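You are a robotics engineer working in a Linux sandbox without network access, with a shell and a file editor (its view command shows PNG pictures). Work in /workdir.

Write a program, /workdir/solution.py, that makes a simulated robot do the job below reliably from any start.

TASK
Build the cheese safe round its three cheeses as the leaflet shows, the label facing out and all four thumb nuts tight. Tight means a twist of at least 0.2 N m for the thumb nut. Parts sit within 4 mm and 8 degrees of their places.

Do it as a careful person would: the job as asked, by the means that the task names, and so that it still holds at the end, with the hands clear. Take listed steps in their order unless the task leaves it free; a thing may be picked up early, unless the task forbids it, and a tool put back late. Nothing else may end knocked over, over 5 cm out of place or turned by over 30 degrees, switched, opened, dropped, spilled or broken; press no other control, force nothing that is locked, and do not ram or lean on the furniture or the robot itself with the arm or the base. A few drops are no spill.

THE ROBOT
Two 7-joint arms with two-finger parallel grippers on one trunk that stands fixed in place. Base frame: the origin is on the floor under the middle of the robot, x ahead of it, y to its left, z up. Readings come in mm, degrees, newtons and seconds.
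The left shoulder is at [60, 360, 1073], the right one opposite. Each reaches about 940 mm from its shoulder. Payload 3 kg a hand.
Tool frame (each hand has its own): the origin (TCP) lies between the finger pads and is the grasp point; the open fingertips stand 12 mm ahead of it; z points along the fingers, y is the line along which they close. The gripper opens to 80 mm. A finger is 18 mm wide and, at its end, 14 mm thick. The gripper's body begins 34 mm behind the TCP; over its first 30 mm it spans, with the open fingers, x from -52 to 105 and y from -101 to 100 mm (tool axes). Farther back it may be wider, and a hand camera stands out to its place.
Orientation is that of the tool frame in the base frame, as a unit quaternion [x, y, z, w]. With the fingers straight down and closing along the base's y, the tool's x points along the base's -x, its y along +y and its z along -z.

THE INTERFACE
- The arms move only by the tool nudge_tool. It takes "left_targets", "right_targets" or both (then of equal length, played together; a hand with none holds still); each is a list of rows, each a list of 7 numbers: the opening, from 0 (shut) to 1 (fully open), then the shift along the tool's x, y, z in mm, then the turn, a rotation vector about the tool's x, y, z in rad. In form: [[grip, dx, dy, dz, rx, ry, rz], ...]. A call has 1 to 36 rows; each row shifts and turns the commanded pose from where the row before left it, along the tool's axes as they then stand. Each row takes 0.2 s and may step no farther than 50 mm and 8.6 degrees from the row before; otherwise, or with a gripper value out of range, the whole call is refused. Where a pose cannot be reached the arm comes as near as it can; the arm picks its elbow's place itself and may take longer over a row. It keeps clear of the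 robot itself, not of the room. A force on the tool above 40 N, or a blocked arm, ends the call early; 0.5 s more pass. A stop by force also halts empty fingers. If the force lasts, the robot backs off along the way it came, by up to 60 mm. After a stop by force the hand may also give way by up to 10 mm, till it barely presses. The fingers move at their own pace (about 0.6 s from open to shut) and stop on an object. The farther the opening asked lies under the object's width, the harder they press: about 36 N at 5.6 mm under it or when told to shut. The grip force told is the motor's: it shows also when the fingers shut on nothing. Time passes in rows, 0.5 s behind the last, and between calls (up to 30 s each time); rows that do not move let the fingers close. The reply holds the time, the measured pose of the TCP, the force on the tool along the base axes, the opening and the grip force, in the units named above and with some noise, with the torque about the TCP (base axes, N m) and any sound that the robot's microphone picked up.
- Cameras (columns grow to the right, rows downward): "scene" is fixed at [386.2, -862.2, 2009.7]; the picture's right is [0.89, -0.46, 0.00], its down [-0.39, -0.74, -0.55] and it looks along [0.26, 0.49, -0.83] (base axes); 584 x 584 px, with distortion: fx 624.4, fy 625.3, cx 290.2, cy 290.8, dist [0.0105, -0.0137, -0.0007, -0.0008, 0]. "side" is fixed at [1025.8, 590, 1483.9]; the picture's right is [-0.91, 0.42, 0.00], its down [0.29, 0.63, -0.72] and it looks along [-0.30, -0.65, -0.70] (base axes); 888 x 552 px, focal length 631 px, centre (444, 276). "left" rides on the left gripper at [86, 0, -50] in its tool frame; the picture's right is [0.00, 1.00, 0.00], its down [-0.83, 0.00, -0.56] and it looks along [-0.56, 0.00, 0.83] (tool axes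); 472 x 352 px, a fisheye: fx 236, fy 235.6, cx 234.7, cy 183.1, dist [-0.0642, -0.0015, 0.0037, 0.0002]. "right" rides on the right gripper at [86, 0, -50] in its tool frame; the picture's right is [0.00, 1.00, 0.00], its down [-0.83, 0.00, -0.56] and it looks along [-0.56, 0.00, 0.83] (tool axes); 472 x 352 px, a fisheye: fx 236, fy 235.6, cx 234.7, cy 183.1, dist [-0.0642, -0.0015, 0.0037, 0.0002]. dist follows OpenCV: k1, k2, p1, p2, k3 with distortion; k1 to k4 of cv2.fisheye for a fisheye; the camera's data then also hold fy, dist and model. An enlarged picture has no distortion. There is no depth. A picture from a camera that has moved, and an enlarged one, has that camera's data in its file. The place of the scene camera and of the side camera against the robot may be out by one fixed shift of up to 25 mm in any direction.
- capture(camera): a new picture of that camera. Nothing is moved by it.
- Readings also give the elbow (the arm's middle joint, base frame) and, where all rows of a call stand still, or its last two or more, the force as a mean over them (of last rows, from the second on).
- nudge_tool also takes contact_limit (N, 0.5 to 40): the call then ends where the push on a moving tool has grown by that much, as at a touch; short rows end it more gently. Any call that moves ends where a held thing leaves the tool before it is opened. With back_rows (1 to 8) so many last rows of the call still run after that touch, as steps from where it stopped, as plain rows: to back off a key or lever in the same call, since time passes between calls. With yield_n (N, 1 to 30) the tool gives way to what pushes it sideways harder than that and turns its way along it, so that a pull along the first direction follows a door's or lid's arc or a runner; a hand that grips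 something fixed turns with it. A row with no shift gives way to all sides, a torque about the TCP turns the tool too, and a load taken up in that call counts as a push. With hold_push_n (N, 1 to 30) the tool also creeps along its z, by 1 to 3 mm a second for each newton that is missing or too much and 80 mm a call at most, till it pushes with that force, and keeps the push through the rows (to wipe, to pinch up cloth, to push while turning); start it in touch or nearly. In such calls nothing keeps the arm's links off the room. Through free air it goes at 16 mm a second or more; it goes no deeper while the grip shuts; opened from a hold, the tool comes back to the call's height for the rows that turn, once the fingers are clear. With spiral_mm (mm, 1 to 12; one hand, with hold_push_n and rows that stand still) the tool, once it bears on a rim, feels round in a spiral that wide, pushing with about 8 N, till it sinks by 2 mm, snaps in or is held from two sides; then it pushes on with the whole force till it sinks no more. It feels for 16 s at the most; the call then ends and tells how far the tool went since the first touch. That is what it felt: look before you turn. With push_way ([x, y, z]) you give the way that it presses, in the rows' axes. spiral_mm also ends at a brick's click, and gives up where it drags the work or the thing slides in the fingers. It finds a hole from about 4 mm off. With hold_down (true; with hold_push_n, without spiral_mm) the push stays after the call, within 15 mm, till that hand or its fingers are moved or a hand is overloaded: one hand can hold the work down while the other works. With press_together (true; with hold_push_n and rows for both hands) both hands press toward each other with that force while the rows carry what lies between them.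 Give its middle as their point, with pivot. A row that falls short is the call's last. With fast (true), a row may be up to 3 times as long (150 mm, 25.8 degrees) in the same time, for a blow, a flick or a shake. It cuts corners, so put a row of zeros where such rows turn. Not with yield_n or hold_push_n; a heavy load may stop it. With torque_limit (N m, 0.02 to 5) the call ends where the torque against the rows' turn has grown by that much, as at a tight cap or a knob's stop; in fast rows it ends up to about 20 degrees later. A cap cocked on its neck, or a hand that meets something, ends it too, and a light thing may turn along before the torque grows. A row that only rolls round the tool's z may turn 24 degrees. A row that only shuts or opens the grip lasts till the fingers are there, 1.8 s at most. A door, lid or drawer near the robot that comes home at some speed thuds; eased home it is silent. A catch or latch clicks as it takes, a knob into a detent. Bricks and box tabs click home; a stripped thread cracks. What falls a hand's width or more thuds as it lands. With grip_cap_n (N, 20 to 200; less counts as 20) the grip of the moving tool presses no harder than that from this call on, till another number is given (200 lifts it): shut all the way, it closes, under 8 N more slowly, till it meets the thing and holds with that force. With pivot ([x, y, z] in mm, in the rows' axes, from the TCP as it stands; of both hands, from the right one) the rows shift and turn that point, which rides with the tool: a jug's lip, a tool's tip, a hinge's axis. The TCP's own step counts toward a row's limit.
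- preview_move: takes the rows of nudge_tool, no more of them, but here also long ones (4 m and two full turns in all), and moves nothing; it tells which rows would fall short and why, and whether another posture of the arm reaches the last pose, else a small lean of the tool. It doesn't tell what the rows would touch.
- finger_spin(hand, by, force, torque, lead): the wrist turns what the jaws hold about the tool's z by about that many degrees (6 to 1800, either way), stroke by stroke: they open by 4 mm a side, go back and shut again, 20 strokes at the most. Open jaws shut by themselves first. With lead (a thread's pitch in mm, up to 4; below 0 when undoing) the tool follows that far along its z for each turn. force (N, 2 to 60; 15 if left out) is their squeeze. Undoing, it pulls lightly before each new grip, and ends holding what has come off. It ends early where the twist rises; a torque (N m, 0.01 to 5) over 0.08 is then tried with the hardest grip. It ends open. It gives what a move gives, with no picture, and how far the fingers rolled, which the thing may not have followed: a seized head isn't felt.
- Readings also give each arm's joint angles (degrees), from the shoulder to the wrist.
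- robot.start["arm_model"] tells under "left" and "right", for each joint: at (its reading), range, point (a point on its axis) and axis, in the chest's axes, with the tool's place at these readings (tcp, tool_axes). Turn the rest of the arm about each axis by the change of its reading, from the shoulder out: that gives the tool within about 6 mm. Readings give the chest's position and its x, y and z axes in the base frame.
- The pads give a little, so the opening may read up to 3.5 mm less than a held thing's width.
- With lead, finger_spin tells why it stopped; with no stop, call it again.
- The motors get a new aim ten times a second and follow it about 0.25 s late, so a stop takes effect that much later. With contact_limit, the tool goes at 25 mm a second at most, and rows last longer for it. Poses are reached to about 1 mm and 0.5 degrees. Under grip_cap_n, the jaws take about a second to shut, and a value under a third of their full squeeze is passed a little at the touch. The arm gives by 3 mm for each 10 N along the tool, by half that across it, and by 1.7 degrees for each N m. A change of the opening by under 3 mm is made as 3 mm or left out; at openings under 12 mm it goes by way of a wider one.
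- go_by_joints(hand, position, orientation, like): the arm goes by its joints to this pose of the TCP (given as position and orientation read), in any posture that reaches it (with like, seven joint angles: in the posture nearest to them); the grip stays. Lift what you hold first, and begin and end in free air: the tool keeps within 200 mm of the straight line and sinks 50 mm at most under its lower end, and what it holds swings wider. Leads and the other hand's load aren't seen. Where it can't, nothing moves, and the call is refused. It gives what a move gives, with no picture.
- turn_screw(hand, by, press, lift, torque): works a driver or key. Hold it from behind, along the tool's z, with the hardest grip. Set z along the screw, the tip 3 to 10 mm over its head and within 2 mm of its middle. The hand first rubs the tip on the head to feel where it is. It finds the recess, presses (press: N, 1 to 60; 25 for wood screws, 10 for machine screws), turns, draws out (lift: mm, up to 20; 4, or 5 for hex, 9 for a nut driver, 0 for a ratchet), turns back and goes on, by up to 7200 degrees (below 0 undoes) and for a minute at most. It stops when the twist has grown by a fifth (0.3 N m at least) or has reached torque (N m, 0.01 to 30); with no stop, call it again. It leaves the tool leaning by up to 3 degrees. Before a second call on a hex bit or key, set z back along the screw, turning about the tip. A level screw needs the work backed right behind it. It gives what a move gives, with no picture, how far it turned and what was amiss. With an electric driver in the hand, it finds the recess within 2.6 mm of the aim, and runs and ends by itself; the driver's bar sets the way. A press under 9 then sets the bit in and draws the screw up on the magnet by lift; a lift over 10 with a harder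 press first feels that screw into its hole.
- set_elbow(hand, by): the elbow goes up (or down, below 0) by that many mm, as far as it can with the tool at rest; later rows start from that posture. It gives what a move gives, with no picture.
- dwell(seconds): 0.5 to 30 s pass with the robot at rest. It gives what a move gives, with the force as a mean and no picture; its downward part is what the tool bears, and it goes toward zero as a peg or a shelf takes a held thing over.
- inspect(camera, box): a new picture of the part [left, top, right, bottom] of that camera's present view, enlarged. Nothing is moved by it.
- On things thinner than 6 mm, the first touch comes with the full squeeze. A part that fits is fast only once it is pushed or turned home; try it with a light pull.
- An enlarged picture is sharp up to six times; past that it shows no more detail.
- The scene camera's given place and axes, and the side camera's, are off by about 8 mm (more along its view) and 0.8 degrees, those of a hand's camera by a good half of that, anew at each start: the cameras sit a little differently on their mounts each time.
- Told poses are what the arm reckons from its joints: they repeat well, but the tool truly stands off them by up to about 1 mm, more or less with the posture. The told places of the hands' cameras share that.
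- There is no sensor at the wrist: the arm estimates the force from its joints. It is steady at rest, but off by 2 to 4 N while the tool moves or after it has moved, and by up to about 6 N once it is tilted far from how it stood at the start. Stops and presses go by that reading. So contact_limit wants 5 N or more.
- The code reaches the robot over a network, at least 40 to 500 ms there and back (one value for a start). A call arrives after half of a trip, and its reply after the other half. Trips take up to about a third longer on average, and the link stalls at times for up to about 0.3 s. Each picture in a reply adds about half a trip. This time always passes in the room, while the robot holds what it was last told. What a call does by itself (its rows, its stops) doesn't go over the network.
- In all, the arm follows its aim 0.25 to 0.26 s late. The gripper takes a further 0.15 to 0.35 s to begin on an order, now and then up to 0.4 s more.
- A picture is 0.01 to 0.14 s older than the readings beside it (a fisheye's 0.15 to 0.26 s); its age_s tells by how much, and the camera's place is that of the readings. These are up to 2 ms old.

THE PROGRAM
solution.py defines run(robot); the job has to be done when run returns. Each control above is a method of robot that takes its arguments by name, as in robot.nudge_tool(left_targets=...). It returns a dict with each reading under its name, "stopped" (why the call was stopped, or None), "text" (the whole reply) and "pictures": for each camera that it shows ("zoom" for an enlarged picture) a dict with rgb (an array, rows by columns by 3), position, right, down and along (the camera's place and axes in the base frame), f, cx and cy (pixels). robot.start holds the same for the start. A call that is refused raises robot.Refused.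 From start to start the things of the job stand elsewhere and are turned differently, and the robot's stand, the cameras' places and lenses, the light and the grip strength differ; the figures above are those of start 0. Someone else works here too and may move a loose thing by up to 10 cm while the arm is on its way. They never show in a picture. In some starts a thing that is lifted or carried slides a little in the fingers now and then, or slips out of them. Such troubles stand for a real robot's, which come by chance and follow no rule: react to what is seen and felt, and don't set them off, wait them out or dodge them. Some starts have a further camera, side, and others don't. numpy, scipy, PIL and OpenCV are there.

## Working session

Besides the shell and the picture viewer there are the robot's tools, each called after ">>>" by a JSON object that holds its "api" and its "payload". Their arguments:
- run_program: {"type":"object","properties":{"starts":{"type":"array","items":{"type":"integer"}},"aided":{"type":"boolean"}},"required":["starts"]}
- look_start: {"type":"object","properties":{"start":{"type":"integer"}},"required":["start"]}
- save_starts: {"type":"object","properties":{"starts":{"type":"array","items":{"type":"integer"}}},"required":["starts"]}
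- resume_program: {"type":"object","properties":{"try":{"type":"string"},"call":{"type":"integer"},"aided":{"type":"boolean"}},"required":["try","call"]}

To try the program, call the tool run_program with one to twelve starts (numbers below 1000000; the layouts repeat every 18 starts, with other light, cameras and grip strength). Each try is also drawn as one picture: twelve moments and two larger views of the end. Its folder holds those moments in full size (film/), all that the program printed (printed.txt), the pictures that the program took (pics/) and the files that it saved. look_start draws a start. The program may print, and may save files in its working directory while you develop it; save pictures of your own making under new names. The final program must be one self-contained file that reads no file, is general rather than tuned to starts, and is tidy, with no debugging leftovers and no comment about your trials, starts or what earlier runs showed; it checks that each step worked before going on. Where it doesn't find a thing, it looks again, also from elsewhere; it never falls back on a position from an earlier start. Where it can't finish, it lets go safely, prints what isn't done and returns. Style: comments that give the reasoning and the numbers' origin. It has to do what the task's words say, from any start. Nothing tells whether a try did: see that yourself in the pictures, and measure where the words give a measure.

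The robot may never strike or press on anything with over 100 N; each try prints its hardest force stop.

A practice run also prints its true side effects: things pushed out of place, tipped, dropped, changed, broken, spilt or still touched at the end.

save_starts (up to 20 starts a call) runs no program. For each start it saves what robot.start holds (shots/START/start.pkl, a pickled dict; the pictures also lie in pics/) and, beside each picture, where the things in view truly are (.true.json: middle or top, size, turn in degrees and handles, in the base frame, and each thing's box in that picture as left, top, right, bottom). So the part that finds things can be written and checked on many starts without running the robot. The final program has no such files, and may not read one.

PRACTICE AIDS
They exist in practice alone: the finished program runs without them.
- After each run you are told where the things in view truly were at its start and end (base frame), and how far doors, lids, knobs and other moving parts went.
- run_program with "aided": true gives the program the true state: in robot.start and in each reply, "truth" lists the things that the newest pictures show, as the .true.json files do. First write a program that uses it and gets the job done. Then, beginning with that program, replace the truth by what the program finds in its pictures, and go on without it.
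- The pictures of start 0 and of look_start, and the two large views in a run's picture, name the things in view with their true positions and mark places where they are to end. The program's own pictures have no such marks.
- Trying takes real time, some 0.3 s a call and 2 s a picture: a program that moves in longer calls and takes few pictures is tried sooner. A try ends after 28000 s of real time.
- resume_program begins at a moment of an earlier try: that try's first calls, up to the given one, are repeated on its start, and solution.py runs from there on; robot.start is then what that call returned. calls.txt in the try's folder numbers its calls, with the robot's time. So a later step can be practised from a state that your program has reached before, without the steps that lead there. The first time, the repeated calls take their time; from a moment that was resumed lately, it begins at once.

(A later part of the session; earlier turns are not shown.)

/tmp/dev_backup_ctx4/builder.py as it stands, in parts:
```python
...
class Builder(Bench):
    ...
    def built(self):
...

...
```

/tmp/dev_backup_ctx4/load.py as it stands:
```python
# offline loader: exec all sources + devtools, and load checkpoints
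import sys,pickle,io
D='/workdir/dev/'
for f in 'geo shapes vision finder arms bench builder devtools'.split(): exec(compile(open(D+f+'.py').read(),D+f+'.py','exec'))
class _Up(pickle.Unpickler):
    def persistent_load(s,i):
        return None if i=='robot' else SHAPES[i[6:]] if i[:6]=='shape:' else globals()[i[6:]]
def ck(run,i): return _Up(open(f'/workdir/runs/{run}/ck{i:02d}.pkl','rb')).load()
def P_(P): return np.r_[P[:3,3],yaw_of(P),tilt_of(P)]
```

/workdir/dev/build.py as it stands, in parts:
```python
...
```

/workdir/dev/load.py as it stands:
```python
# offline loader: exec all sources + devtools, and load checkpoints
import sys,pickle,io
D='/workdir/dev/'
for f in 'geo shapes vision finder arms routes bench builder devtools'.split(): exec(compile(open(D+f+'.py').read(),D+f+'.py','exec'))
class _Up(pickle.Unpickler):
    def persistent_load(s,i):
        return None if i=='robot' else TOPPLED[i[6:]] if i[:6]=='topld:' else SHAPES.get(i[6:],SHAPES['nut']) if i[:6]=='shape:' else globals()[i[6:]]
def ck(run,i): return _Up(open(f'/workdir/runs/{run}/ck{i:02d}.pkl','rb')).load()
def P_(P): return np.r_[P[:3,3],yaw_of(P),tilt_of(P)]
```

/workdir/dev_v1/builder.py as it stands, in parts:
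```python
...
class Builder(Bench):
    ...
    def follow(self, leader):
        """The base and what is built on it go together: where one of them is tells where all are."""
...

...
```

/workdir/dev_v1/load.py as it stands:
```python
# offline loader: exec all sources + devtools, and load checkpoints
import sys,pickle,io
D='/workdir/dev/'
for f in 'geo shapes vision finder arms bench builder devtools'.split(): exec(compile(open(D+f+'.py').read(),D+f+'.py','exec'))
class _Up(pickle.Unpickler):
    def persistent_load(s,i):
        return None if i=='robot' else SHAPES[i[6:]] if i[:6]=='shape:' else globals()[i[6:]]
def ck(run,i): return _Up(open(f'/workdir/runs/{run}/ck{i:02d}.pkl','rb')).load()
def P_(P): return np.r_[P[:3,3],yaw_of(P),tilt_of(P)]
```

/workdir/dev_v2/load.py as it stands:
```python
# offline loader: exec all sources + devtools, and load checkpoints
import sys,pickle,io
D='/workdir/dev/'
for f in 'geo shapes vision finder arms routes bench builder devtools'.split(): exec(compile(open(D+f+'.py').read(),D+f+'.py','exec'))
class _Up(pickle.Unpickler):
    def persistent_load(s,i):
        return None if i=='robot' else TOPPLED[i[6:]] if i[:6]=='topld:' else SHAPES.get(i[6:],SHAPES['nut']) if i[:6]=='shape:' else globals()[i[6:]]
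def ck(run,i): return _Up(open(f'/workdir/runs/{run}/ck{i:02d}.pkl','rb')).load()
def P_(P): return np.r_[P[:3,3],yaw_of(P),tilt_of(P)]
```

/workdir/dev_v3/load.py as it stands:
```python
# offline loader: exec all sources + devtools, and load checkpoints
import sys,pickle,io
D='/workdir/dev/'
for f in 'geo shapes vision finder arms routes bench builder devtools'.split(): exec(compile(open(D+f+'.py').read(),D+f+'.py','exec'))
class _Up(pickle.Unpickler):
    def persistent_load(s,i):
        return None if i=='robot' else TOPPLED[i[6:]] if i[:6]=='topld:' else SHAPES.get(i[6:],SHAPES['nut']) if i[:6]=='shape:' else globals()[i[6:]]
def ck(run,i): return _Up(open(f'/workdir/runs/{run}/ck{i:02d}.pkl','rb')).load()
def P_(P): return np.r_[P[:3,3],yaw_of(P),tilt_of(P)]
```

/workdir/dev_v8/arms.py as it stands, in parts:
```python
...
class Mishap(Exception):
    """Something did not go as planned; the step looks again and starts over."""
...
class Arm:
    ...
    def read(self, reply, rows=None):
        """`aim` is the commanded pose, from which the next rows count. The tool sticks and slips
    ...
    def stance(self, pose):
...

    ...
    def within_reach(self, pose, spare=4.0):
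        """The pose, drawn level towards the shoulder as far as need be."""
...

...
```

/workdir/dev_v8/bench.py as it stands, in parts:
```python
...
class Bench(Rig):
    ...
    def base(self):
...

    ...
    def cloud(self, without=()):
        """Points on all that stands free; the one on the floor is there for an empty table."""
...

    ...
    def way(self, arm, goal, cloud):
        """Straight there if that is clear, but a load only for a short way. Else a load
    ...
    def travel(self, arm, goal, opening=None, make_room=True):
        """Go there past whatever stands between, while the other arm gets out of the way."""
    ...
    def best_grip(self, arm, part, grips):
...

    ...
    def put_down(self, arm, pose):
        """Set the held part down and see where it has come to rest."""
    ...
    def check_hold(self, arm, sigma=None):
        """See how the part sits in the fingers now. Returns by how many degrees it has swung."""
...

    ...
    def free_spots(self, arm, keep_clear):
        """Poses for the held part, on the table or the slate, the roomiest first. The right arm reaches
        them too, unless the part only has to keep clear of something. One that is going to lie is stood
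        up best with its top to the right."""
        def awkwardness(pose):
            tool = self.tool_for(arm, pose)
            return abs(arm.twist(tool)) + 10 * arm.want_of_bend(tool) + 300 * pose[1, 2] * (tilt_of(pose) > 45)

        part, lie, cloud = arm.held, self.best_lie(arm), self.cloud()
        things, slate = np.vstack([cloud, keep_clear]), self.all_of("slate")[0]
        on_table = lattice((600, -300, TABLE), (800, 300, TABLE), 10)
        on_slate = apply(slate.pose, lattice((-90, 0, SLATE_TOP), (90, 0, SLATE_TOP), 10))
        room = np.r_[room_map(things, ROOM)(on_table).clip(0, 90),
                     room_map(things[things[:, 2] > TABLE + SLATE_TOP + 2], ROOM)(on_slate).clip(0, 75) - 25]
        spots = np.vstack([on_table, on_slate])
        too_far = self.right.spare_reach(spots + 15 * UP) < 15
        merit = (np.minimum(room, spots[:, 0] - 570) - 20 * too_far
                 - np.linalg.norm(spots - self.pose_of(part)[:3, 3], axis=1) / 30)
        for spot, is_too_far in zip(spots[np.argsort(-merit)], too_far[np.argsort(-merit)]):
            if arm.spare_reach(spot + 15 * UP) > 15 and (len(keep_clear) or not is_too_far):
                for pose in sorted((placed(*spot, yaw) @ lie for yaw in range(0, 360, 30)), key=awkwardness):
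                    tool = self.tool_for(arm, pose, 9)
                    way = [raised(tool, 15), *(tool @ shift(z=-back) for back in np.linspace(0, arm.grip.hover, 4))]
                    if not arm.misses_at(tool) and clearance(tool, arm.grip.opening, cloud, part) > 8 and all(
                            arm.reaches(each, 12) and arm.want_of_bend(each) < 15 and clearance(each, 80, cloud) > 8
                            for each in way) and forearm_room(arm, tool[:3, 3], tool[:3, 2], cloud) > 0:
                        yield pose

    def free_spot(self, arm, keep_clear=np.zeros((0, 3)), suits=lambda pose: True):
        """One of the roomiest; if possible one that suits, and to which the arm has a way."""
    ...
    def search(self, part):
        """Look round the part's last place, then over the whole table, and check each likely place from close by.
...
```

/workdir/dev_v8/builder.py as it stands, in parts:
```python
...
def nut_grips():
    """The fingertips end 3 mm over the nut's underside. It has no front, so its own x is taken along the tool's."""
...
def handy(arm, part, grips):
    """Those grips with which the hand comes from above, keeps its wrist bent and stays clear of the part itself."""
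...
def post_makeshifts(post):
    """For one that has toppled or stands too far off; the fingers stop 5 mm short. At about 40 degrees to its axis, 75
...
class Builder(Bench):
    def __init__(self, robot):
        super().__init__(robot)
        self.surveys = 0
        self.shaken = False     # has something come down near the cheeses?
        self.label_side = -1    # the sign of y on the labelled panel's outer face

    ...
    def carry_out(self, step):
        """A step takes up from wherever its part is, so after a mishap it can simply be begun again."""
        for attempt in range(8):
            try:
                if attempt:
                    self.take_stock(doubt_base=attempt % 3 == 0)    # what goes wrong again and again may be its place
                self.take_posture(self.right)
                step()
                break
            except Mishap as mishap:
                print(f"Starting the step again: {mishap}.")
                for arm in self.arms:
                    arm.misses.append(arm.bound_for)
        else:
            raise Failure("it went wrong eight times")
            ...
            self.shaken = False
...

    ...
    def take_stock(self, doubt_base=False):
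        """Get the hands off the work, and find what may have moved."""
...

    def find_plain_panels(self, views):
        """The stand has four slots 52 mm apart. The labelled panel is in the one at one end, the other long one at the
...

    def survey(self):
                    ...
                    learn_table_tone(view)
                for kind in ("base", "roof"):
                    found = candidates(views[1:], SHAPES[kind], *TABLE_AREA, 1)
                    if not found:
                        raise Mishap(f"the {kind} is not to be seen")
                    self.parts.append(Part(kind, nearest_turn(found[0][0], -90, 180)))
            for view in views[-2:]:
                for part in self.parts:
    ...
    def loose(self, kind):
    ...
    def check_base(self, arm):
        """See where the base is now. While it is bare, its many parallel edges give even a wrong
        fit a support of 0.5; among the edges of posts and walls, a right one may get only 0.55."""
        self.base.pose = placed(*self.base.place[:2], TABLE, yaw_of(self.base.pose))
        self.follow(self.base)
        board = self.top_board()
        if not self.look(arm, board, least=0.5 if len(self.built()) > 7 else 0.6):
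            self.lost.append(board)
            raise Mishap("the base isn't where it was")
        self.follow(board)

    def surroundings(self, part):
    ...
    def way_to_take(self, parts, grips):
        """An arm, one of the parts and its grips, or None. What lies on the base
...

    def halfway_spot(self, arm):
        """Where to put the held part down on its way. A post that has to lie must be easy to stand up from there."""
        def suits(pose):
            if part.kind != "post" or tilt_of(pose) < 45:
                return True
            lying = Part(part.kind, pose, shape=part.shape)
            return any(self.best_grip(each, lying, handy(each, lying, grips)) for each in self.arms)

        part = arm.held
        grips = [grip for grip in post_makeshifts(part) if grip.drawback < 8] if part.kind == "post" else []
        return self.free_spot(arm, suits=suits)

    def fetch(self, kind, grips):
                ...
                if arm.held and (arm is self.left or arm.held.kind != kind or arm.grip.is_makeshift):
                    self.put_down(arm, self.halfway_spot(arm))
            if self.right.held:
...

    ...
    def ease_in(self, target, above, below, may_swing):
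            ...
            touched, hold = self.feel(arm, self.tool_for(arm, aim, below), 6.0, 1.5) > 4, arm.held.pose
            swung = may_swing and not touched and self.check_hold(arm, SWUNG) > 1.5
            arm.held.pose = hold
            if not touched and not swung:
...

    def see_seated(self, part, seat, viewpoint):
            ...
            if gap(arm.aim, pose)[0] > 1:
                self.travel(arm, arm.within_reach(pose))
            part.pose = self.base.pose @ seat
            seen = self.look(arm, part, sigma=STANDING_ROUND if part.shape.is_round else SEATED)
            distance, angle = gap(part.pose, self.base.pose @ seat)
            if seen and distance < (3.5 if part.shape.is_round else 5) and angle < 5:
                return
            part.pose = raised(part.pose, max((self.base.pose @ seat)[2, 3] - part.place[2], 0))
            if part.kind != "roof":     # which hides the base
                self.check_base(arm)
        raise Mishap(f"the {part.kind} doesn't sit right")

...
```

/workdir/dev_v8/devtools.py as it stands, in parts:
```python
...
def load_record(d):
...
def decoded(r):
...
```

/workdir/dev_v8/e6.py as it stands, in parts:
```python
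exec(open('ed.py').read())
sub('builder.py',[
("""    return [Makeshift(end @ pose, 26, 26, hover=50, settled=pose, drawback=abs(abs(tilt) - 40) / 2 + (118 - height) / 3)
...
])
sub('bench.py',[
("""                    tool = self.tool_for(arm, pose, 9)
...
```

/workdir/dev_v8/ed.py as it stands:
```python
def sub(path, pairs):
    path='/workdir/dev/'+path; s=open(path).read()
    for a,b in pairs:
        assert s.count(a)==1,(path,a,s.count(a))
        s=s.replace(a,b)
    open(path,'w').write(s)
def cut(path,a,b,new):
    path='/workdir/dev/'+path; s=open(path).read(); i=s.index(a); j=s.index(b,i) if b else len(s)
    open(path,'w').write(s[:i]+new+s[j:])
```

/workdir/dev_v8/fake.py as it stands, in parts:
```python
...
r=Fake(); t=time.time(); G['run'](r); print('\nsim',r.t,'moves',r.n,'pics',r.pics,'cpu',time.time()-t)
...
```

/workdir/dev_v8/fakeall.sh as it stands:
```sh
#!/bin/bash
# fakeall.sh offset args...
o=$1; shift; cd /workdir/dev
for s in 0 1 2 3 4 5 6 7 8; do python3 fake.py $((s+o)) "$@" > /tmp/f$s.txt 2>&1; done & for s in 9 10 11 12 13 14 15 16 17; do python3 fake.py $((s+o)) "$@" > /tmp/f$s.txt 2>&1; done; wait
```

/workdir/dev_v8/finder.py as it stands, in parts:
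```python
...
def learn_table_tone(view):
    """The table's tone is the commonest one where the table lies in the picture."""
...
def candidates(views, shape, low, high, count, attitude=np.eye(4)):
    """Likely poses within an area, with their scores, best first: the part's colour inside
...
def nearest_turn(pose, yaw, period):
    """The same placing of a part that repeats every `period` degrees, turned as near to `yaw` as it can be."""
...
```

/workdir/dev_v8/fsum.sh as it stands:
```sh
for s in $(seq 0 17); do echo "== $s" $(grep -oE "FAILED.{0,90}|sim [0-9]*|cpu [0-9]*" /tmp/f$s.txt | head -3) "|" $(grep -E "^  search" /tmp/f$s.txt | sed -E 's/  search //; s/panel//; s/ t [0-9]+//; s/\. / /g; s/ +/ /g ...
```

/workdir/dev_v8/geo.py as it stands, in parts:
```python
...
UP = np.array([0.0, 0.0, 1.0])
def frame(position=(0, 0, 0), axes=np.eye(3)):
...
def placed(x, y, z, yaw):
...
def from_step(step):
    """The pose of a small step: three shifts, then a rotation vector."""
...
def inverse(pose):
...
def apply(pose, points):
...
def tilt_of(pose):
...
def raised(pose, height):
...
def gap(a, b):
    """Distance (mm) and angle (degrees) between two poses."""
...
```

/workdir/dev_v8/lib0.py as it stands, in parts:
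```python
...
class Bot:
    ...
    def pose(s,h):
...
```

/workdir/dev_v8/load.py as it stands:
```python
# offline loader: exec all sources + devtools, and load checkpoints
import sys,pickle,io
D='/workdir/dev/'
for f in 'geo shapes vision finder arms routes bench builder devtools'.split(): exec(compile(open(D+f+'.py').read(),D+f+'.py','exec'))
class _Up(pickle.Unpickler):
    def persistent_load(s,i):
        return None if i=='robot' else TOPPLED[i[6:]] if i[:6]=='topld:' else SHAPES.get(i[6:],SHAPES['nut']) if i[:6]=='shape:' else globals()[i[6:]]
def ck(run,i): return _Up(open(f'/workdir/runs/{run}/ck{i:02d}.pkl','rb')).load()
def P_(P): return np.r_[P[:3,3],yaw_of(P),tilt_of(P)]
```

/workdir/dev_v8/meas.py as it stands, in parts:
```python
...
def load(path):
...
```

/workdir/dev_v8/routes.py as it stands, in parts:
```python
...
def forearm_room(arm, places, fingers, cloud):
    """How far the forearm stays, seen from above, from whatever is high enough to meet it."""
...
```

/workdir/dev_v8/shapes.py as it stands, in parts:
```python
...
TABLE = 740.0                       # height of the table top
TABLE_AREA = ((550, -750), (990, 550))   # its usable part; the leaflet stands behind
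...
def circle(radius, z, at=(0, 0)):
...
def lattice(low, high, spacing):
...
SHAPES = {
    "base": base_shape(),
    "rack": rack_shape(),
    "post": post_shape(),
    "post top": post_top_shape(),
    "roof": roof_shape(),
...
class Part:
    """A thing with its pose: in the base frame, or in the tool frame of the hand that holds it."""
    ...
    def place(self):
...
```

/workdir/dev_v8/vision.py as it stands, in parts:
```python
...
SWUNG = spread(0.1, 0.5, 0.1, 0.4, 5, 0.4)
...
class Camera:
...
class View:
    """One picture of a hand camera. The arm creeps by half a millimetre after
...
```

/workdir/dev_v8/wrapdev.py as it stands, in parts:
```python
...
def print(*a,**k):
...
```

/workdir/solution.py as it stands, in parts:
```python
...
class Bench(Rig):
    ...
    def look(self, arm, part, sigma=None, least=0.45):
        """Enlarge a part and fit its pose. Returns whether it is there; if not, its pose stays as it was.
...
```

```bash
cd /workdir; cat > /tmp/e.py <<'EOF'
exec(open('dev/ed.py').read())
sub('builder.py',[
('''                for kind in ("base", "roof"):
                    found = candidates(views[1:], SHAPES[kind], *TABLE_AREA, 1)
                    if not found:
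                        raise Mishap(f"the {kind} is not to be seen")
                    self.parts.append(Part(kind, nearest_turn(found[0][0], -90, 180)))
''','''                self.find_boards(views[1:])
'''),
('''    def find_plain_panels(self, views):''','''    def find_boards(self, views):
        """From above the base and the roof look much alike, so they are told apart as a pair, a board's width apart."""
        bases, roofs = (candidates(views, SHAPES[kind], *TABLE_AREA, 3) for kind in ("base", "roof"))
        pairs = [pair for pair in product(bases, roofs) if gap(pair[0][0], pair[1][0])[0] > 170]
        if not pairs:
            raise Mishap("the base or the roof is not to be seen")
        best = max(pairs, key=lambda pair: pair[0][1] * pair[1][1])
        self.parts += [Part(kind, nearest_turn(pose, -90, 180)) for kind, (pose, _) in zip(("base", "roof"), best)]

    def find_plain_panels(self, views):'''),
('''            swung = may_swing and not touched and self.check_hold(arm, SWUNG) > 1.5
''','''            swung = may_swing and not touched and self.check_hold(arm, SWUNG) > 0.8     # thrice the fit's scatter
'''),
('''                self.travel(arm, arm.within_reach(pose))
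            part.pose = self.base.pose @ seat
''','''                self.travel(arm, arm.within_reach(pose))
            if pose is not viewpoint and part.kind != "roof":     # which hides the base
                self.check_base(arm)
            part.pose = self.base.pose @ seat
'''),
('''part.place[2], 0))
            if part.kind != "roof":     # which hides the base
                self.check_base(arm)
''','''part.place[2], 0))
'''),
('''    def halfway_spot(self, arm):
        """Where to put the held part down on its way. A post that has to lie must be easy to stand up from there."""
        def suits(pose):
            if part.kind != "post" or tilt_of(pose) < 45:
                return True
            lying = Part(part.kind, pose, shape=part.shape)
            return any(self.best_grip(each, lying, handy(each, lying, grips)) for each in self.arms)

        part = arm.held
        grips = [grip for grip in post_makeshifts(part) if grip.drawback < 8] if part.kind == "post" else []
        return self.free_spot(arm, suits=suits)
''','''    def halfway_spot(self, arm, kind, grips):
        """Where to put the held part down on its way. One of the kind that is wanted must offer the right
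        hand one of these grips there; a post that has to lie must be easy to stand up."""
        def suits(pose):
            there = Part(part.kind, pose, shape=part.shape)
            if tilt_of(pose) < 45:
                return part.kind != kind or self.best_grip(self.right, there, grips)
            return not raisers or any(self.best_grip(each, there, handy(each, there, raisers)) for each in self.arms)

        part = arm.held
        raisers = [grip for grip in post_makeshifts(part) if grip.drawback < 8] if part.kind == "post" else []
        return self.free_spot(arm, suits=suits)
'''),
('self.put_down(arm, self.halfway_spot(arm))','self.put_down(arm, self.halfway_spot(arm, kind, grips))'),
])
sub('bench.py',[
('''        merit = (np.minimum(room, spots[:, 0] - 570) - 20 * too_far
''','''        # Roof and nuts will stand 20 mm over the rods, in the way of a forearm that reaches past them.
        cramped = forearm_room(self.right, spots - 20 * UP, -UP, cloud) < 15
        merit = (np.minimum(room, spots[:, 0] - 570) - 20 * too_far - 50 * cramped
'''),
])
EOF
cp -r dev dev_v8b 2>/dev/null; python3 /tmp/e.py; sed -n 1,60p dev/shapes.py; grep -n "def gap" -A6 dev/geo.py
```

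```text
# ----------------------------------------------------------------------------
# The parts. Sizes are measured from enlarged pictures; each part's origin is
# the middle of its underside.
# ----------------------------------------------------------------------------

TABLE = 740.0                       # height of the table top
TABLE_AREA = ((550, -750), (990, 550))   # its usable part; the leaflet stands behind
TABLE_BLOCK = np.array([[(545, -755, 0), (1250, 555, TABLE)]])   # what the hands keep out of
FLOOR, DECK, ROD_TOP = 14.0, 20.0, 166.0  # base: recess and sockets, top face, rod tips
RODS = [(95, 70), (-95, 70), (95, -70), (-95, -70)]
POST_HEIGHT, PANEL_HEIGHT, SLAT_TOP = 130.0, 123.0, 10.8
GROOVE = 7.0                        # from a post's middle to the floor of a groove
RAIL = 109.0                        # a panel's top rail begins at this height
EAVES = FLOOR + POST_HEIGHT         # the roof lies on the posts
ROOF = 10.0                         # its thickness
SLATE_TOP, STAND_FLOOR = 8.0, 8.0   # what the cheeses and the panels stand on at first


def outline(points, z):
    return [((*a, z), (*b, z)) for a, b in zip(points, points[1:] + points[:1])]


def rectangle(half_x, half_y, z, at=(0, 0)):
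    return outline([(at[0] + sx * half_x, at[1] + sy * half_y)
                    for sx, sy in ((-1, -1), (1, -1), (1, 1), (-1, 1))], z)


def circle(radius, z, at=(0, 0)):
    angles = np.arange(16) * np.pi / 8
    return outline([(at[0] + radius * np.cos(a), at[1] + radius * np.sin(a)) for a in angles], z)


def block(half_x, half_y, low, high, at=(0, 0)):
    return (at[0] - half_x, at[1] - half_y, low), (at[0] + half_x, at[1] + half_y, high)


def uprights(points, low, high):
    return [((*p, low), (*p, high)) for p in points]


def block_edges(half_x, half_y, low, high, at=(0, 0)):
    foot = rectangle(half_x, half_y, low, at)
    return foot + rectangle(half_x, half_y, high, at) + uprights([a[:2] for a, _ in foot], low, high)


def along_edges(edges, spacing):
    """Points on the edges, with the edges' directions there."""
    points, directions = [np.zeros((0, 3))], [np.zeros((0, 3))]
    for a, b in np.array(edges, float):
        length = np.linalg.norm(b - a)
        count = max(1, round(length / spacing))
        points.append(a + np.outer((np.arange(count) + 0.5) / count, b - a))
        directions.append(np.tile((b - a) / length, (count, 1)))
    return np.vstack(points), np.vstack(directions)


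def lattice(low, high, spacing):
    ticks = [np.linspace(a, b, int(np.ceil((b - a) / spacing)) + 1) for a, b in zip(low, high)]
88:def gap(a, b):
89-    """Distance (mm) and angle (degrees) between two poses."""
90-    step = to_step(inverse(a) @ b)
91-    return float(np.linalg.norm(step[:3])), float(np.degrees(np.linalg.norm(step[3:])))
92-
93-
94-def between(a, b, share):
```

```bash
cd /workdir; cat > /tmp/t72.py <<'EOF'
exec(open('/workdir/dev/load.py').read())
b=ck('023_start72',20); b.can_follow=lambda *a: True
nut=b.loose('nut')[0]; print(nut.place)
t=time.time(); arm,part,grips=b.way_to_take([nut],nut_grips()); g=b.best_grip(arm,part,grips); print(arm.name,arm.stance(part.pose@g.pose),time.time()-t)
arm.pose=arm.aim=raised(part.pose@g.pose,15); part.pose=inverse(g.settled); part.hand=arm.name; arm.held=part; arm.grip=g
t=time.time(); s=b.halfway_spot(arm,'nut',nut_grips()); print(P_(s),time.time()-t)
spots=lattice((600,-300,TABLE),(800,-140,TABLE),20)
print((forearm_room(b.right,spots-20*UP,-UP,b.cloud())<15).reshape(11,-1).astype(int))
# boards
import os
for d in ['023_start73','023_start72','017_start36','023_start75','018_start44']:
    R=load_record('/workdir/runs/'+d)[:5]
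    last=[r for r in R if r[0]=='nudge_tool'][0][2]; p=decoded([r for r in R if r[0]=='capture'][1][2])['pictures']['right']
    cam=Camera('right',p,frame(last['right_position'],Rotation.from_quat(last['right_orientation']).as_matrix()))
    v=View(p,cam,80); learn_table_tone(v); b.parts=[]; b.find_boards([v]); print(d,[(p.kind,P_(p.pose)) for p in b.parts])
EOF
python3 /tmp/t72.py; python3 dev/build.py; timeout 280 bash dev/fakeall.sh 0 p=0.01 n=3 >/dev/null 2>&1; bash dev/fsum.sh 0 4 | cut -c1-200 | head -60
```

```text
[ 801.92 -290.75  740.1 ]
right [ 801.77 -285.8   756.05  271.69   45.     -0.  ] 3.4566409587860107
[ 800. -140.  740.  120.    0.] 1.491790771484375
[[0 0 1 1 1 1 0 0 0]
 [1 1 1 1 1 1 1 0 0]
 [1 1 1 1 1 1 1 0 0]
 [1 1 1 1 1 1 1 0 0]
 [1 1 1 1 1 1 1 1 0]
 [1 1 1 1 1 1 1 1 1]
 [1 1 1 1 1 1 1 1 1]
 [1 1 1 1 1 1 1 1 1]
 [1 1 1 1 1 1 1 1 0]
 [1 1 1 1 1 1 1 1 0]
 [1 1 1 1 1 1 1 1 0]]
023_start73 [('base', array([799.  , -48.  , 740.  , -90.76,   0.  ])), ('roof', array([ 850.  , -351.  ,  740.  ,  -77.03,    0.  ]))]
023_start72 [('base', array([ 796.  , -138.  ,  740.  ,  -88.48,    0.  ])), ('roof', array([ 826. , -444. ,  740. , -102.2,    0. ]))]
017_start36 [('base', array([ 793.  , -123.  ,  740.  ,  -88.48,    0.  ])), ('roof', array([ 823.  , -435.  ,  740.  ,  -99.92,    0.  ]))]
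023_start75 [('base', array([835.  , -75.  , 740.  , -70.17,   0.  ])), ('roof', array([ 853.  , -447.  ,  740.  , -104.49,    0.  ]))]
018_start44 [('base', array([ 820.  , -102.  ,  740.  ,  -70.17,    0.  ])), ('roof', array([ 814.  , -387.  ,  740.  ,  -86.19,    0.  ]))]
== 0 sim 1077 cpu 12 |
== 1 sim 1086 cpu 12 |
== 2 sim 1078 cpu 12 |
== 3 sim 1064 cpu 14 |
== 4 sim 1031 cpu 11 |
== 5 sim 1100 cpu 13 |
== 6 sim 1103 cpu 13 |
== 7 sim 1057 cpu 11 |
== 8 sim 1075 cpu 14 |
== 9 sim 1073 cpu 11 |
== 10 sim 1073 cpu 13 |
== 11 sim 1053 cpu 11 |
== 12 sim 1124 cpu 15 |
== 13 sim 1080 cpu 14 |
== 14 sim 1058 cpu 12 |
== 15 sim 1053 cpu 13 |
== 16 sim 1063 cpu 11 |
== 17 sim 1075 cpu 13 |
```

```bash
cd /workdir; cat > /tmp/e.py <<'EOF'
exec(open('dev/ed.py').read())
sub('bench.py',[
('''        # Roof and nuts will stand 20 mm over the rods, in the way of a forearm that reaches past them.
        cramped = forearm_room(self.right, spots - 20 * UP, -UP, cloud) < 15
''','''        # A nut is needed when the roof is on, whose handle then stands in the way of a forearm that passes the rods.
        cramped = (forearm_room(self.right, spots, -UP, cloud) < 0) & (part.kind == "nut")
'''),
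])
EOF
python3 /tmp/e.py; sed -i 's/spots-20\*UP,-UP,b.cloud())<15/spots,-UP,b.cloud())<0/' /tmp/t72.py; python3 /tmp/t72.py | head -14; python3 dev/build.py; timeout 500 bash dev/fakeall.sh 0 drop=nut,post,cheese p=0.01 n=3 >/dev/null 2>&1; bash dev/fsum.sh 0 4 | cut -c1-200 | head -70
```

```text
[ 801.92 -290.75  740.1 ]
right [ 801.77 -285.8   756.05  271.69   45.     -0.  ] 3.6301679611206055
[ 800. -200.  740.  120.    0.] 1.758211612701416
[[0 0 0 0 0 0 0 0 0]
 [0 0 0 0 0 0 0 0 0]
 [0 1 1 1 0 0 0 0 0]
 [1 1 1 1 1 0 0 0 0]
 [1 1 1 1 1 1 0 0 0]
 [1 1 1 1 1 0 0 0 0]
 [1 1 1 1 1 1 0 0 0]
 [1 1 1 1 1 1 0 0 0]
 [1 1 1 1 1 1 0 0 0]
 [1 1 1 1 1 1 0 0 0]
 [1 1 1 1 1 0 0 0 0]]
== 0 sim 1176 cpu 34 |
== 1 sim 1379 cpu 63 |
!! preview short right
!! preview short right
!! preview short right
!! preview short right
== 2 sim 1267 cpu 91 |
!! joints left wrist [55, 38, -30, 116, 9, 5, 27] [687, 92, 866, 182, -30, 0] post
== 3 FAILED nut 4 Failure('no nut can be taken where it is') sim 1108 cpu 40 |
!! preview short left
== 4 sim 1286 cpu 52 |
!! preview short right
== 5 FAILED goat cheese Failure('no goat cheese came to hand') sim 285 cpu 180 |
!! joints right wrist [41, 37, -1, 115, 18, 3, -18] [590, 57, 824, 221, -25, 0] 
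!! joints right wrist [89, 55, -51, 113, 28, 3, 37] [625, 43, 863, 177, -43, 0] goat cheese
== 6 FAILED nut 4 Failure('no nut can be taken where it is') sim 1129 cpu 25 |
!! preview short left
== 7 |
== 8 sim 1075 cpu 14 |
== 9 sim 1361 cpu 77 |
!! preview short right
!! preview short right
!! preview short right
!! preview short right
== 10 sim 1121 cpu 14 |
!! joints right miss [52, 54, -41, 93, -48, 39, 119] [775, -230, 865, 126, -61, 0] post
!! joints right wrist [46, 40, -40, 107, -58, 3, 96] [762, -199, 907, 163, -46, 0] 
== 11 FAILED nut 4 Failure('no nut can be taken where it is') sim 961 cpu 20 |
== 12 FAILED washed cheese Failure('no washed cheese can be taken where it is') sim 271 cpu 57 |
!! preview short right
!! preview short right
!! preview short right
!! preview short right
== 13 sim 1360 cpu 87 |
!! joints right wrist [22, 36, -2, 108, 10, 4, -9] [751, -130, 889, 199, -32, 0] post
!! joints right wrist [29, 41, -17, 104, -47, 3, 69] [754, -149, 855, 177, -36, 0] post
!! joints right wrist [5, 38, 7, 109, -1, 3, -8] [765, -205, 865, 199, -31, 0] post
== 14 FAILED post 4 Failure('the post can be neither taken nor slid where it is') sim 734 cpu 151 |
!! preview short right
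!! preview short right
!! preview short right
!! preview short right
== 15 FAILED nut 4 Failure('no nut can be taken where it is') sim 1027 cpu 35 |
!! preview short right
!! preview short right
!! preview short right
!! preview short right
== 16 |
== 17 sim 1075 cpu 13 |
```

```bash
cd /workdir; for i in 3 6 11 15 5 12 14; do echo "=== $i"; grep -a -v '!!' /tmp/f$i.txt | tail -8 | cut -c1-260; done; sed -n 80,130p dev/fake.py
```

```text
=== 3
  File "solution.py", line 2918, in start_nut
    nut = self.fetch("nut", nut_grips())
  File "solution.py", line 2507, in fetch
    raise Failure(f"no {kind} can be taken where it is")
sol.Failure: no nut can be taken where it is

[597 1101] 
J6 [(41, 10, 109), (7, 58, 95), (29, 38, 112), (22, 123, 131), (41, 113, 128), (30, 103, 123), (26, 124, 107)]
=== 6
  File "solution.py", line 2918, in start_nut
    nut = self.fetch("nut", nut_grips())
  File "solution.py", line 2507, in fetch
    raise Failure(f"no {kind} can be taken where it is")
sol.Failure: no nut can be taken where it is

[616 1121] 
J6 [(48, 13, 97), (46, 17, 101), (38, 4, 117), (18, 127, 136), (26, 103, 121), (38, 112, 120), (21, 119, 107), (41, 19, 85), (44, 5, 80)]
=== 11
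  File "solution.py", line 2918, in start_nut
    nut = self.fetch("nut", nut_grips())
  File "solution.py", line 2507, in fetch
    raise Failure(f"no {kind} can be taken where it is")
sol.Failure: no nut can be taken where it is

[499 954] 
J6 [(39, 6, 112), (39, 4, 115), (47, 108, 120), (40, 95, 119), (43, 93, 111), (40, 119, 112)]
=== 15
  File "solution.py", line 2918, in start_nut
    nut = self.fetch("nut", nut_grips())
  File "solution.py", line 2507, in fetch
    raise Failure(f"no {kind} can be taken where it is")
sol.Failure: no nut can be taken where it is

[548 1020] 
J6 [(12, 15, 128), (39, 116, 125), (37, 100, 118), (41, 100, 108), (35, 124, 112)]
=== 5
    self.fetch(kind, cheese_grips(kind))
    ~~~~~~~~~~^^^^^^^^^^^^^^^^^^^^^^^^^^
  File "solution.py", line 2508, in fetch
    raise Failure(f"no {kind} came to hand")
sol.Failure: no goat cheese came to hand

[208 268] 
J6 [(36, 58, 94)]
=== 12
    self.fetch(kind, cheese_grips(kind))
    ~~~~~~~~~~^^^^^^^^^^^^^^^^^^^^^^^^^^
  File "solution.py", line 2507, in fetch
    raise Failure(f"no {kind} can be taken where it is")
sol.Failure: no washed cheese can be taken where it is

[163 266] 
J6 []
=== 14
  File "solution.py", line 2429, in clear_way
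    plan = self.plan_drag(part, goal_cost)
  File "solution.py", line 2422, in plan_drag
    raise Failure(f"the {part.kind} can be neither taken nor slid where it is")
sol.Failure: the post can be neither taken nor slid where it is

[463 727] 
J6 [(38, 10, 116), (23, 69, 116)]
        else: att=turn('z',np.degrees(np.arctan2(up[1],up[0])))@turn('y',90 if t<112 or k=='post' else 180)
        part.pose=shift(*part.middle[:2],ground_at(part.middle,others))@part.shape.resting(att)
    else: part.pose=shift(z=TABLE+3-part.middle[2])@part.pose
    print('\n  search',k,part.middle.round(),'yaw %.0f tilt %.0f'%(yaw_of(part.pose),tilt_of(part.pose)),'t',round(s.robot._r.t))
Bench.search=fake_search
def watch(h,P,r,o):
    b=B[0]; a=getattr(b,h)
    if not b.parts or np.linalg.norm(r[1:4])<6 or o: return
    if a.held and a.held.kind.split()[-1] in A.get('drop','').split(',') and WIDTH[h] and DROPS.count(a.held)<int(A.get('n',1)) and RNG.random()<float(A.get('p',.02)):
        DROPS.append(a.held)
        WIDTH[h]=None; FELL.add(a.held); return True
    if a.held:
        low=apply(P@a.held.pose,a.held.shape.hull)[:,2].min()-TABLE; t=STAT.setdefault(a.held.kind.split()[-1],np.zeros(3)); t+=np.linalg.norm(r[1:4])*np.array([1,low>40,low>100])
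    if 'clear' in sys.argv and not(a.squeeze>2 and not a.held):
        c=clearance(P,a.width,b.cloud(),a.held); t=table_clearance(P,a.width,a.held)
        if min(c,t)<2.5: print('  !! close',h,a.held and a.held.kind,round(c,1),round(t,1),a.stance(P).round(),min(b.in_room(),key=lambda p:clearance(P,a.width,apply(p.pose,p.shape.skin),a.held)).kind)
    if a.spare_reach(P[:3,3],P[:3,2])<2 or abs(a.twist(P))>152: print('  !! reach/twist',h,a.stance(P).round(),a.twist(P))
WIDTH={'left':None,'right':None}; B=[None]
_c0=Bench.close_on
def close_on(s,arm,part,grip): WIDTH[arm.name]=grip.width; return _c0(s,arm,part,grip)
Bench.close_on=close_on
f0=G['fit']
def fit_(views,freedoms,*a,**k):
    b={p:p.pose for p in freedoms}
    if 'real' in sys.argv: f0(views,freedoms,*a,**k)
    for p in b: p.pose=b[p]
    return {p:1. for p in b}
EndFace.measured_pose=lambda s:s.pose; EndFace.moved_since=lambda s,e:0; G['label_side']=lambda v,p:-1
G['fit']=fit_; G['fit_held']=lambda *a:1.
def survey(s):
    B[0]=s; s.parts=[p for p in truth_parts(S) if p.kind in SHAPES]
    for p in s.parts:
        if p.kind in('base','roof','rack') : p.pose=nearest_turn(p.pose,-90,180)
        if 'cheese' in p.kind: goat=p; p.pose=placed(*p.place,-90)
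    nuts=s.all_of('nut')
    while len(s.all_of('nut'))<4:
        q=np.r_[RNG.uniform((630,-20),(730,80)),TABLE]
        if np.linalg.norm((s.cloud()-q)[:,:2],axis=1).min()>RNG.uniform(25,50): s.parts.append(Part('nut',shift(*q)))
    ch=s.all_of(*CHEESES); d=ch[0].place-ch[1].place
    s.parts.append(Part('slate',placed(*np.mean([c.place[:2] for c in ch],0),TABLE,np.degrees(np.arctan2(d[1],d[0])))))
    s.parts+=[Part('stand',p.pose@shift(z=-8)) for p in s.all_of(*PANELS)]
    for k in A.get('move','').split(','):
        for p in s.all_of(k)[:2]:
            P0=p.pose
            for i in range(300):
                a=RNG.normal()*.6; p.pose=shift(*(100-i/4)*np.array([np.cos(a),np.sin(a)]))@P0
                if apply(p.pose,p.shape.hull)[:,0].max()<1000 and nearest_box(apply(inverse(p.pose),s.cloud([p])),np.array([[p.shape.low,p.shape.high]]),39)>20: break
            else: p.pose=P0
            print('  search moved',k,p.place.round())
    for a in s.arms: a.camera.table_tone=np.array([0,0,5.])
Builder.survey=survey
```

```bash
cd /workdir; for i in 3 6 11 15 5 12 14; do echo "=== $i"; grep -a '  search' /tmp/f$i.txt | tail -4 | cut -c1-160; done; python3 - <<'EOF'
import glob,re
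# where did real parts come to rest after slips?
for f in sorted(glob.glob('/workdir/runs/02[1-3]_start*/log.txt')):
    L=open(f,errors='ignore').read().splitlines(); last=None
    for i,l in enumerate(L):
        if 'PRINT Starting' in l and ('left the' in l):
            pl=[x for x in L[max(0,i-3):i] if ' play ' in x]
            nxt=[x for x in L[i:i+120] if 'make_out close' in x and float(re.search(r'sup (\S+)',x).group(1))>.62][:1]
            if nxt and ('nut' in nxt[0] or 'cheese' in nxt[0]): print(f.split('/')[3],re.search(r'[lr]\d+ \[(.*?)\]',pl[-1]).group(1).split()[:3],'->',' '.join(nxt[0].split()[4:]))
EOF
```

```text
=== 3
  search post [649. 185. 753.] yaw -116 tilt 90 t 390
  search post [650. 150. 753.] yaw -120 tilt 90 t 413
  search post [650. 150. 805.] yaw 0 tilt 0 t 431
  search nut [ 614. -429.  749.] yaw 135 tilt 180 t 995
=== 6
  search nut [709. -31. 752.] yaw 151 tilt 90 t 848
  search roof [ 674. -451.  901.] yaw -92 tilt 0 t 869
  search nut [648.  90. 752.] yaw -14 tilt 90 t 869
  search nut [730. -40. 749.] yaw 0 tilt 0 t 890
=== 11
  search nut [ 846. -335.  749.] yaw -160 tilt 180 t 633
=== 15
  search nut [ 692. -199.  749.] yaw 91 tilt 180 t 644
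  search nut [ 750. -160.  752.] yaw -60 tilt 90 t 665
  search nut [620. 100. 749.] yaw 0 tilt 0 t 684
  search nut [ 795. -458.  752.] yaw -135 tilt 90 t 698
=== 5
  search goat cheese [610. 150. 762.] yaw -30 tilt 90 t 218
  search goat cheese [610. 150. 762.] yaw -30 tilt 90 t 232
  search goat cheese [610. 150. 762.] yaw -30 tilt 90 t 246
  search goat cheese [610. 150. 762.] yaw -30 tilt 90 t 260
=== 12
  search washed cheese [ 740. -250.  762.] yaw -60 tilt 90 t 219
  search washed cheese [600.  60. 758.] yaw 0 tilt 0 t 240
  search base [ 667. -446.  823.] yaw -90 tilt 0 t 266
  search washed cheese [ 858. -514.  758.] yaw 29 tilt 180 t 266
=== 14
  search post [630. 170. 805.] yaw 0 tilt 0 t 627
  search post [ 832. -578.  753.] yaw 126 tilt 90 t 692
  search post [ 832. -588.  753.] yaw 136 tilt 90 t 706
  search post [ 832. -598.  753.] yaw 136 tilt 90 t 727
021_start35 ['724.3', '88.5', '769.6'] -> nut sup 0.98 middle [729. 89.5 749.22] yaw 4 tilt 0 up [-0. 0. 1.]
021_start53 ['669.', '-21.', '769.9'] -> nut sup 0.95 middle [670.87 30.12 749.19] yaw 3 tilt 0 up [ 0. -0. 1.]
021_start55 ['701.7', '-214.7', '778.'] -> goat cheese sup 0.99 middle [ 696.72 -180.74 755.48] yaw -4 tilt 0 up [ 0. -0. 1.]
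021_start58 ['800.1', '-268.8', '850.1'] -> nut sup 0.96 middle [ 780.97 -261.57 749.39] yaw -1 tilt 0 up [-0. -0. 1.]
022_start67 ['730.4', '-257.9', '870.1'] -> nut sup 0.94 middle [ 746.17 -214.16 749.12] yaw -0 tilt 0 up [0. 0. 1.]
022_start67 ['709.7', '-196.9', '853.2'] -> nut sup 0.96 middle [ 717.72 -188.63 749.05] yaw 5 tilt 0 up [0. 0. 1.]
023_start72 ['719.6', '-267.5', '837.1'] -> washed cheese sup 0.85 middle [ 727.07 -259.65 758.23] yaw 4 tilt 0 up [0. 0. 1.]
023_start72 ['800.6', '-250.3', '772.3'] -> nut sup 0.96 middle [ 800.23 -251.2 749.17] yaw -4 tilt 0 up [-0. 0. 1.]
023_start75 ['709.5', '-255.7', '830.6'] -> nut sup 0.92 middle [ 705.89 -246.8 749.06] yaw 6 tilt 0 up [ 0. -0. 1.]
023_start76 ['737.3', '-148.2', '772.5'] -> nut sup 0.94 middle [737.97 -91.75 749.22] yaw -0 tilt 0 up [ 0. -0. 1.]
023_start79 ['724.', '-191.4', '779.9'] -> washed cheese sup 0.98 middle [ 725.94 -170.32 758.19] yaw 15 tilt 0 up [ 0. -0. 1.]
```

```bash
cd /workdir; cat > /tmp/e.py <<'EOF'
exec(open('dev/ed.py').read())
sub('builder.py',[
('''        self.label_side = -1    # the sign''','''        self.doubted = None     # where the base was thought to be when it couldn't be made out in this step
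        self.label_side = -1    # the sign'''),
('''        for attempt in range(8):
            try:
                if attempt:
                    self.take_stock(''','''        self.doubted = None
        for attempt in range(8):
            try:
                if attempt:
                    self.take_stock('''),
('''        fit a support of 0.5; among the edges of posts and walls, a right one may get only 0.55."""''',
'''        fit a support of 0.5; among the edges of posts and walls, a right one may get only 0.55.
        If a search has just found it where it was thought to be, it is this view that is poor."""'''),
('''        if not self.look(arm, board, least=0.5 if len(self.built()) > 7 else 0.6):
            self.lost.append(board)
            raise Mishap("the base isn't where it was")
        self.follow(board)
''','''        if self.look(arm, board, least=0.5 if len(self.built()) > 7 else 0.6):
            self.follow(board)
        elif self.doubted is None or gap(self.doubted, self.base.pose)[0] > 2:
            self.doubted = self.base.pose
            self.lost.append(board)
            raise Mishap("the base isn't where it was")
'''),
])
EOF
python3 /tmp/e.py; python3 dev/build.py; for s in 1 7; do timeout 200 python3 dev/fake.py $s drop=nut,post p=0.004 n=1 2>&1 | grep -a -E 'DONE|FAILED|sim' | cut -c1-200 | tail -2 & done; wait; grep -n "_CAP=\|^STOP\|^RESUME\|^SKIP\|^EXTRA\|^ONLY" solution.py; rm -rf dev_v8b; cp -r dev dev_v9
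```

```text
8 post 1 109; 9 post 2 37; 10 post 3 66; 11 post 4 56; 12 long panel 66; 13 short panel 71; 14 short panel 69; 15 labelled panel 62; 16 roof 31; 17 nut 1 106; 18 nut 2 104; 19 nut 3 113; 20 nut 4 106;
sim 1134.0999999999974 moves 424 pics 133 cpu 14.253189325332642
FAILED nut 4 Failure('no nut can be taken where it is')
sim 994.8999999999982 moves 376 pics 121 cpu 15.03020429611206
3092:_CAP=[2700]
3141:RESUME=None
3142:STOP=99
3143:SKIP=['']
3144:ONLY=[]
3145:EXTRA=None
```

```bash
cd /workdir; python3 dev/fake.py 7 drop=nut,post p=0.004 n=1 2>&1 | grep -a '  search' | tail -3; cat > /tmp/map.py <<'EOF'
exec(open('/workdir/dev/load.py').read())
b=ck('023_start72',20); b.can_follow=lambda *a: True
nut=b.loose('nut')[0]; print(P_(b.base.pose))
ys=np.arange(-640,-230,25)
print('     ',' '.join('%4d'%y for y in ys))
for x in range(870,560,-30):
    row=[]
    for y in ys:
        nut.pose=placed(x,y,TABLE,0)
        p=apply(inverse(b.base.pose),nut.place)
        if (np.abs(p[:2])<b.base.shape.high[:2]+12).all(): row.append('#'); continue
        c=b.way_to_take([nut],nut_grips())
        row.append('.' if not c else 'm' if c[2][0].is_makeshift else 'o')
    print('%4d '%x,' '.join('%4s'%r for r in row),flush=True)
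EOF
timeout 560 python3 /tmp/map.py
```

```text
  search post [ 735. -278.  753.] yaw 56 tilt 90 t 150
  search post [ 790. -240.  753.] yaw 150 tilt 90 t 169
  search post [ 800. -240.  805.] yaw 0 tilt 0 t 194
[ 685.96 -453.04  740.38  -91.35    0.  ]
      -640 -615 -590 -565 -540 -515 -490 -465 -440 -415 -390 -365 -340 -315 -290 -265 -240
 870     .    .    .    .    .    .    .    .    .    .    .    .    .    .    m    m    m
 840     .    .    .    .    .    .    .    .    .    .    .    .    .    m    m    m    m
 810     .    .    .    .    .    .    .    .    .    .    .    .    .    m    m    m    m
 780     m    .    .    #    #    #    #    #    #    #    #    #    #    .    m    m    o
 750     m    m    .    #    #    #    #    #    #    #    #    #    #    .    m    m    o
 720     m    m    .    #    #    #    #    #    #    #    #    #    #    .    m    o    o
 690     m    m    .    #    #    #    #    #    #    #    #    #    #    .    .    .    m
 660     m    m    .    #    #    #    #    #    #    #    #    #    #    .    .    .    .
 630     m    m    .    #    #    #    #    #    #    #    #    #    #    .    .    .    .
 600     o    m    m    #    #    #    #    #    #    #    #    #    #    .    m    m    m
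 570     o    m    m    m    .    .    .    .    .    .    .    .    m    m    m    o    o
```

```bash
cd /workdir; cat >> dev/fake.py <<'EOF'
print('loose nuts',[p.place.round().tolist() for p in B[0].loose('nut')], 'base',B[0].base.place.round())
EOF
python3 dev/fake.py 7 drop=nut,post p=0.004 n=1 2>&1 | grep -a -v '!!' | cut -c1-300 | tail -32
```

```text
0 look round 0; 1 clear the roof out of the way 21; 2 bring the base within reach 0; 3 rack 25; 4 slide the base to the work place 16; 5 goat cheese 22; 6 ashed cheese 21; 7 washed cheese 23; Starting the step again: the held thing left the tool.

  search post [ 735. -278.  753.] yaw 56 tilt 90 t 150

  search post [ 790. -240.  753.] yaw 150 tilt 90 t 169

  search post [ 800. -240.  805.] yaw 0 tilt 0 t 194
8 post 1 109; 9 post 2 37; 10 post 3 66; 11 post 4 56; 12 long panel 66; 13 short panel 71; 14 short panel 69; 15 labelled panel 62; 16 roof 31; 17 nut 1 106; 18 nut 2 104; 19 nut 3 113; 20 nut 4 106; DONE 1134

sim 1134.0999999999974 moves 424 pics 133 cpu 15.014723300933838
RANGE left [-9, 3, -101, 54, -12, 23, -129] [92, 85, 15, 137, 127, 96, 21]
RANGE right [-48, 1, -80, 52, -63, -8, -179] [78, 97, 51, 129, 42, 82, 98]
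{'roof': [871.0, 429.0, 380.0], 'rack': [668.0, 338.0, 218.0], 'cheese': [1579.0, 1194.0, 751.0], 'post': [4760.0, 2662.0, 1814.0], 'panel': [4145.0, 2075.0, 973.0], 'nut': [2850.0, 1711.0, 1395.0]}

J6 [(47, 12, 100), (39, 10, 115), (23, 126, 137), (43, 114, 132), (30, 104, 127), (28, 127, 112)]
loose nuts [] base [ 671. -446.  740.]
```

```bash
cd /workdir; python3 dev/fake.py 1 drop=nut,post p=0.004 n=1 2>&1 | grep -a -E '  search|loose nuts' | cut -c1-300 | tail
```

```text
  search nut [ 785. -396.  752.] yaw -63 tilt 90 t 666
loose nuts [[793.0, -392.0, 752.0]] base [ 668. -435.  740.]
```

```bash
cd /workdir; cat > /tmp/rt.py <<'EOF'
exec(open('/workdir/dev/load.py').read())
import re
W=np.full((900,1500,3),255,'u1')
for k,s in enumerate(range(71,83)):
    d=f'/workdir/runs/023_start{s}'
    if s==73: continue
    L=open(d+'/log.txt',errors='ignore').read()
    n0=int(re.search(r'\[(\d+) \d+\] ===== 17',L).group(1)); b=ck(f'023_start{s}',17)
    ox,oy=(k%4)*375,(k//4)*300
    px=lambda p:(int(ox+(150-p[1])*0.45),int(oy+(950-p[0])*0.6))
    for q in b.cloud()[::3]: cv2.circle(W,px(q),0,(170,170,170),-1)
    cv2.line(W,px((550,150)),px((550,-650)),(0,0,0),1)
    R=load_record(d); pose=None
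    for i,(n,kw,r) in enumerate(R):
        if isinstance(r,str) or 'right_position' not in r: continue
        if i>n0 and n=='nudge_tool' and kw.get('right_targets') and held and 20<r['right_gripper_width']<26:
            P=pose
            for row in kw['right_targets']:
                Q=P@from_step(np.array(row[1:])); z=Q[2,3]
                cv2.line(W,px(P[:3,3]),px(Q[:3,3]),(0,150,0) if z<800 else (255,140,0) if z<900 else (255,0,0),1); P=Q
        pose=frame(r['right_position'],Rotation.from_quat(r['right_orientation']).as_matrix()); held=r['right_grip_force']>5
cv2.imwrite('/tmp/a.png',W[...,::-1])
EOF
python3 /tmp/rt.py
```

```text
(no output)
```

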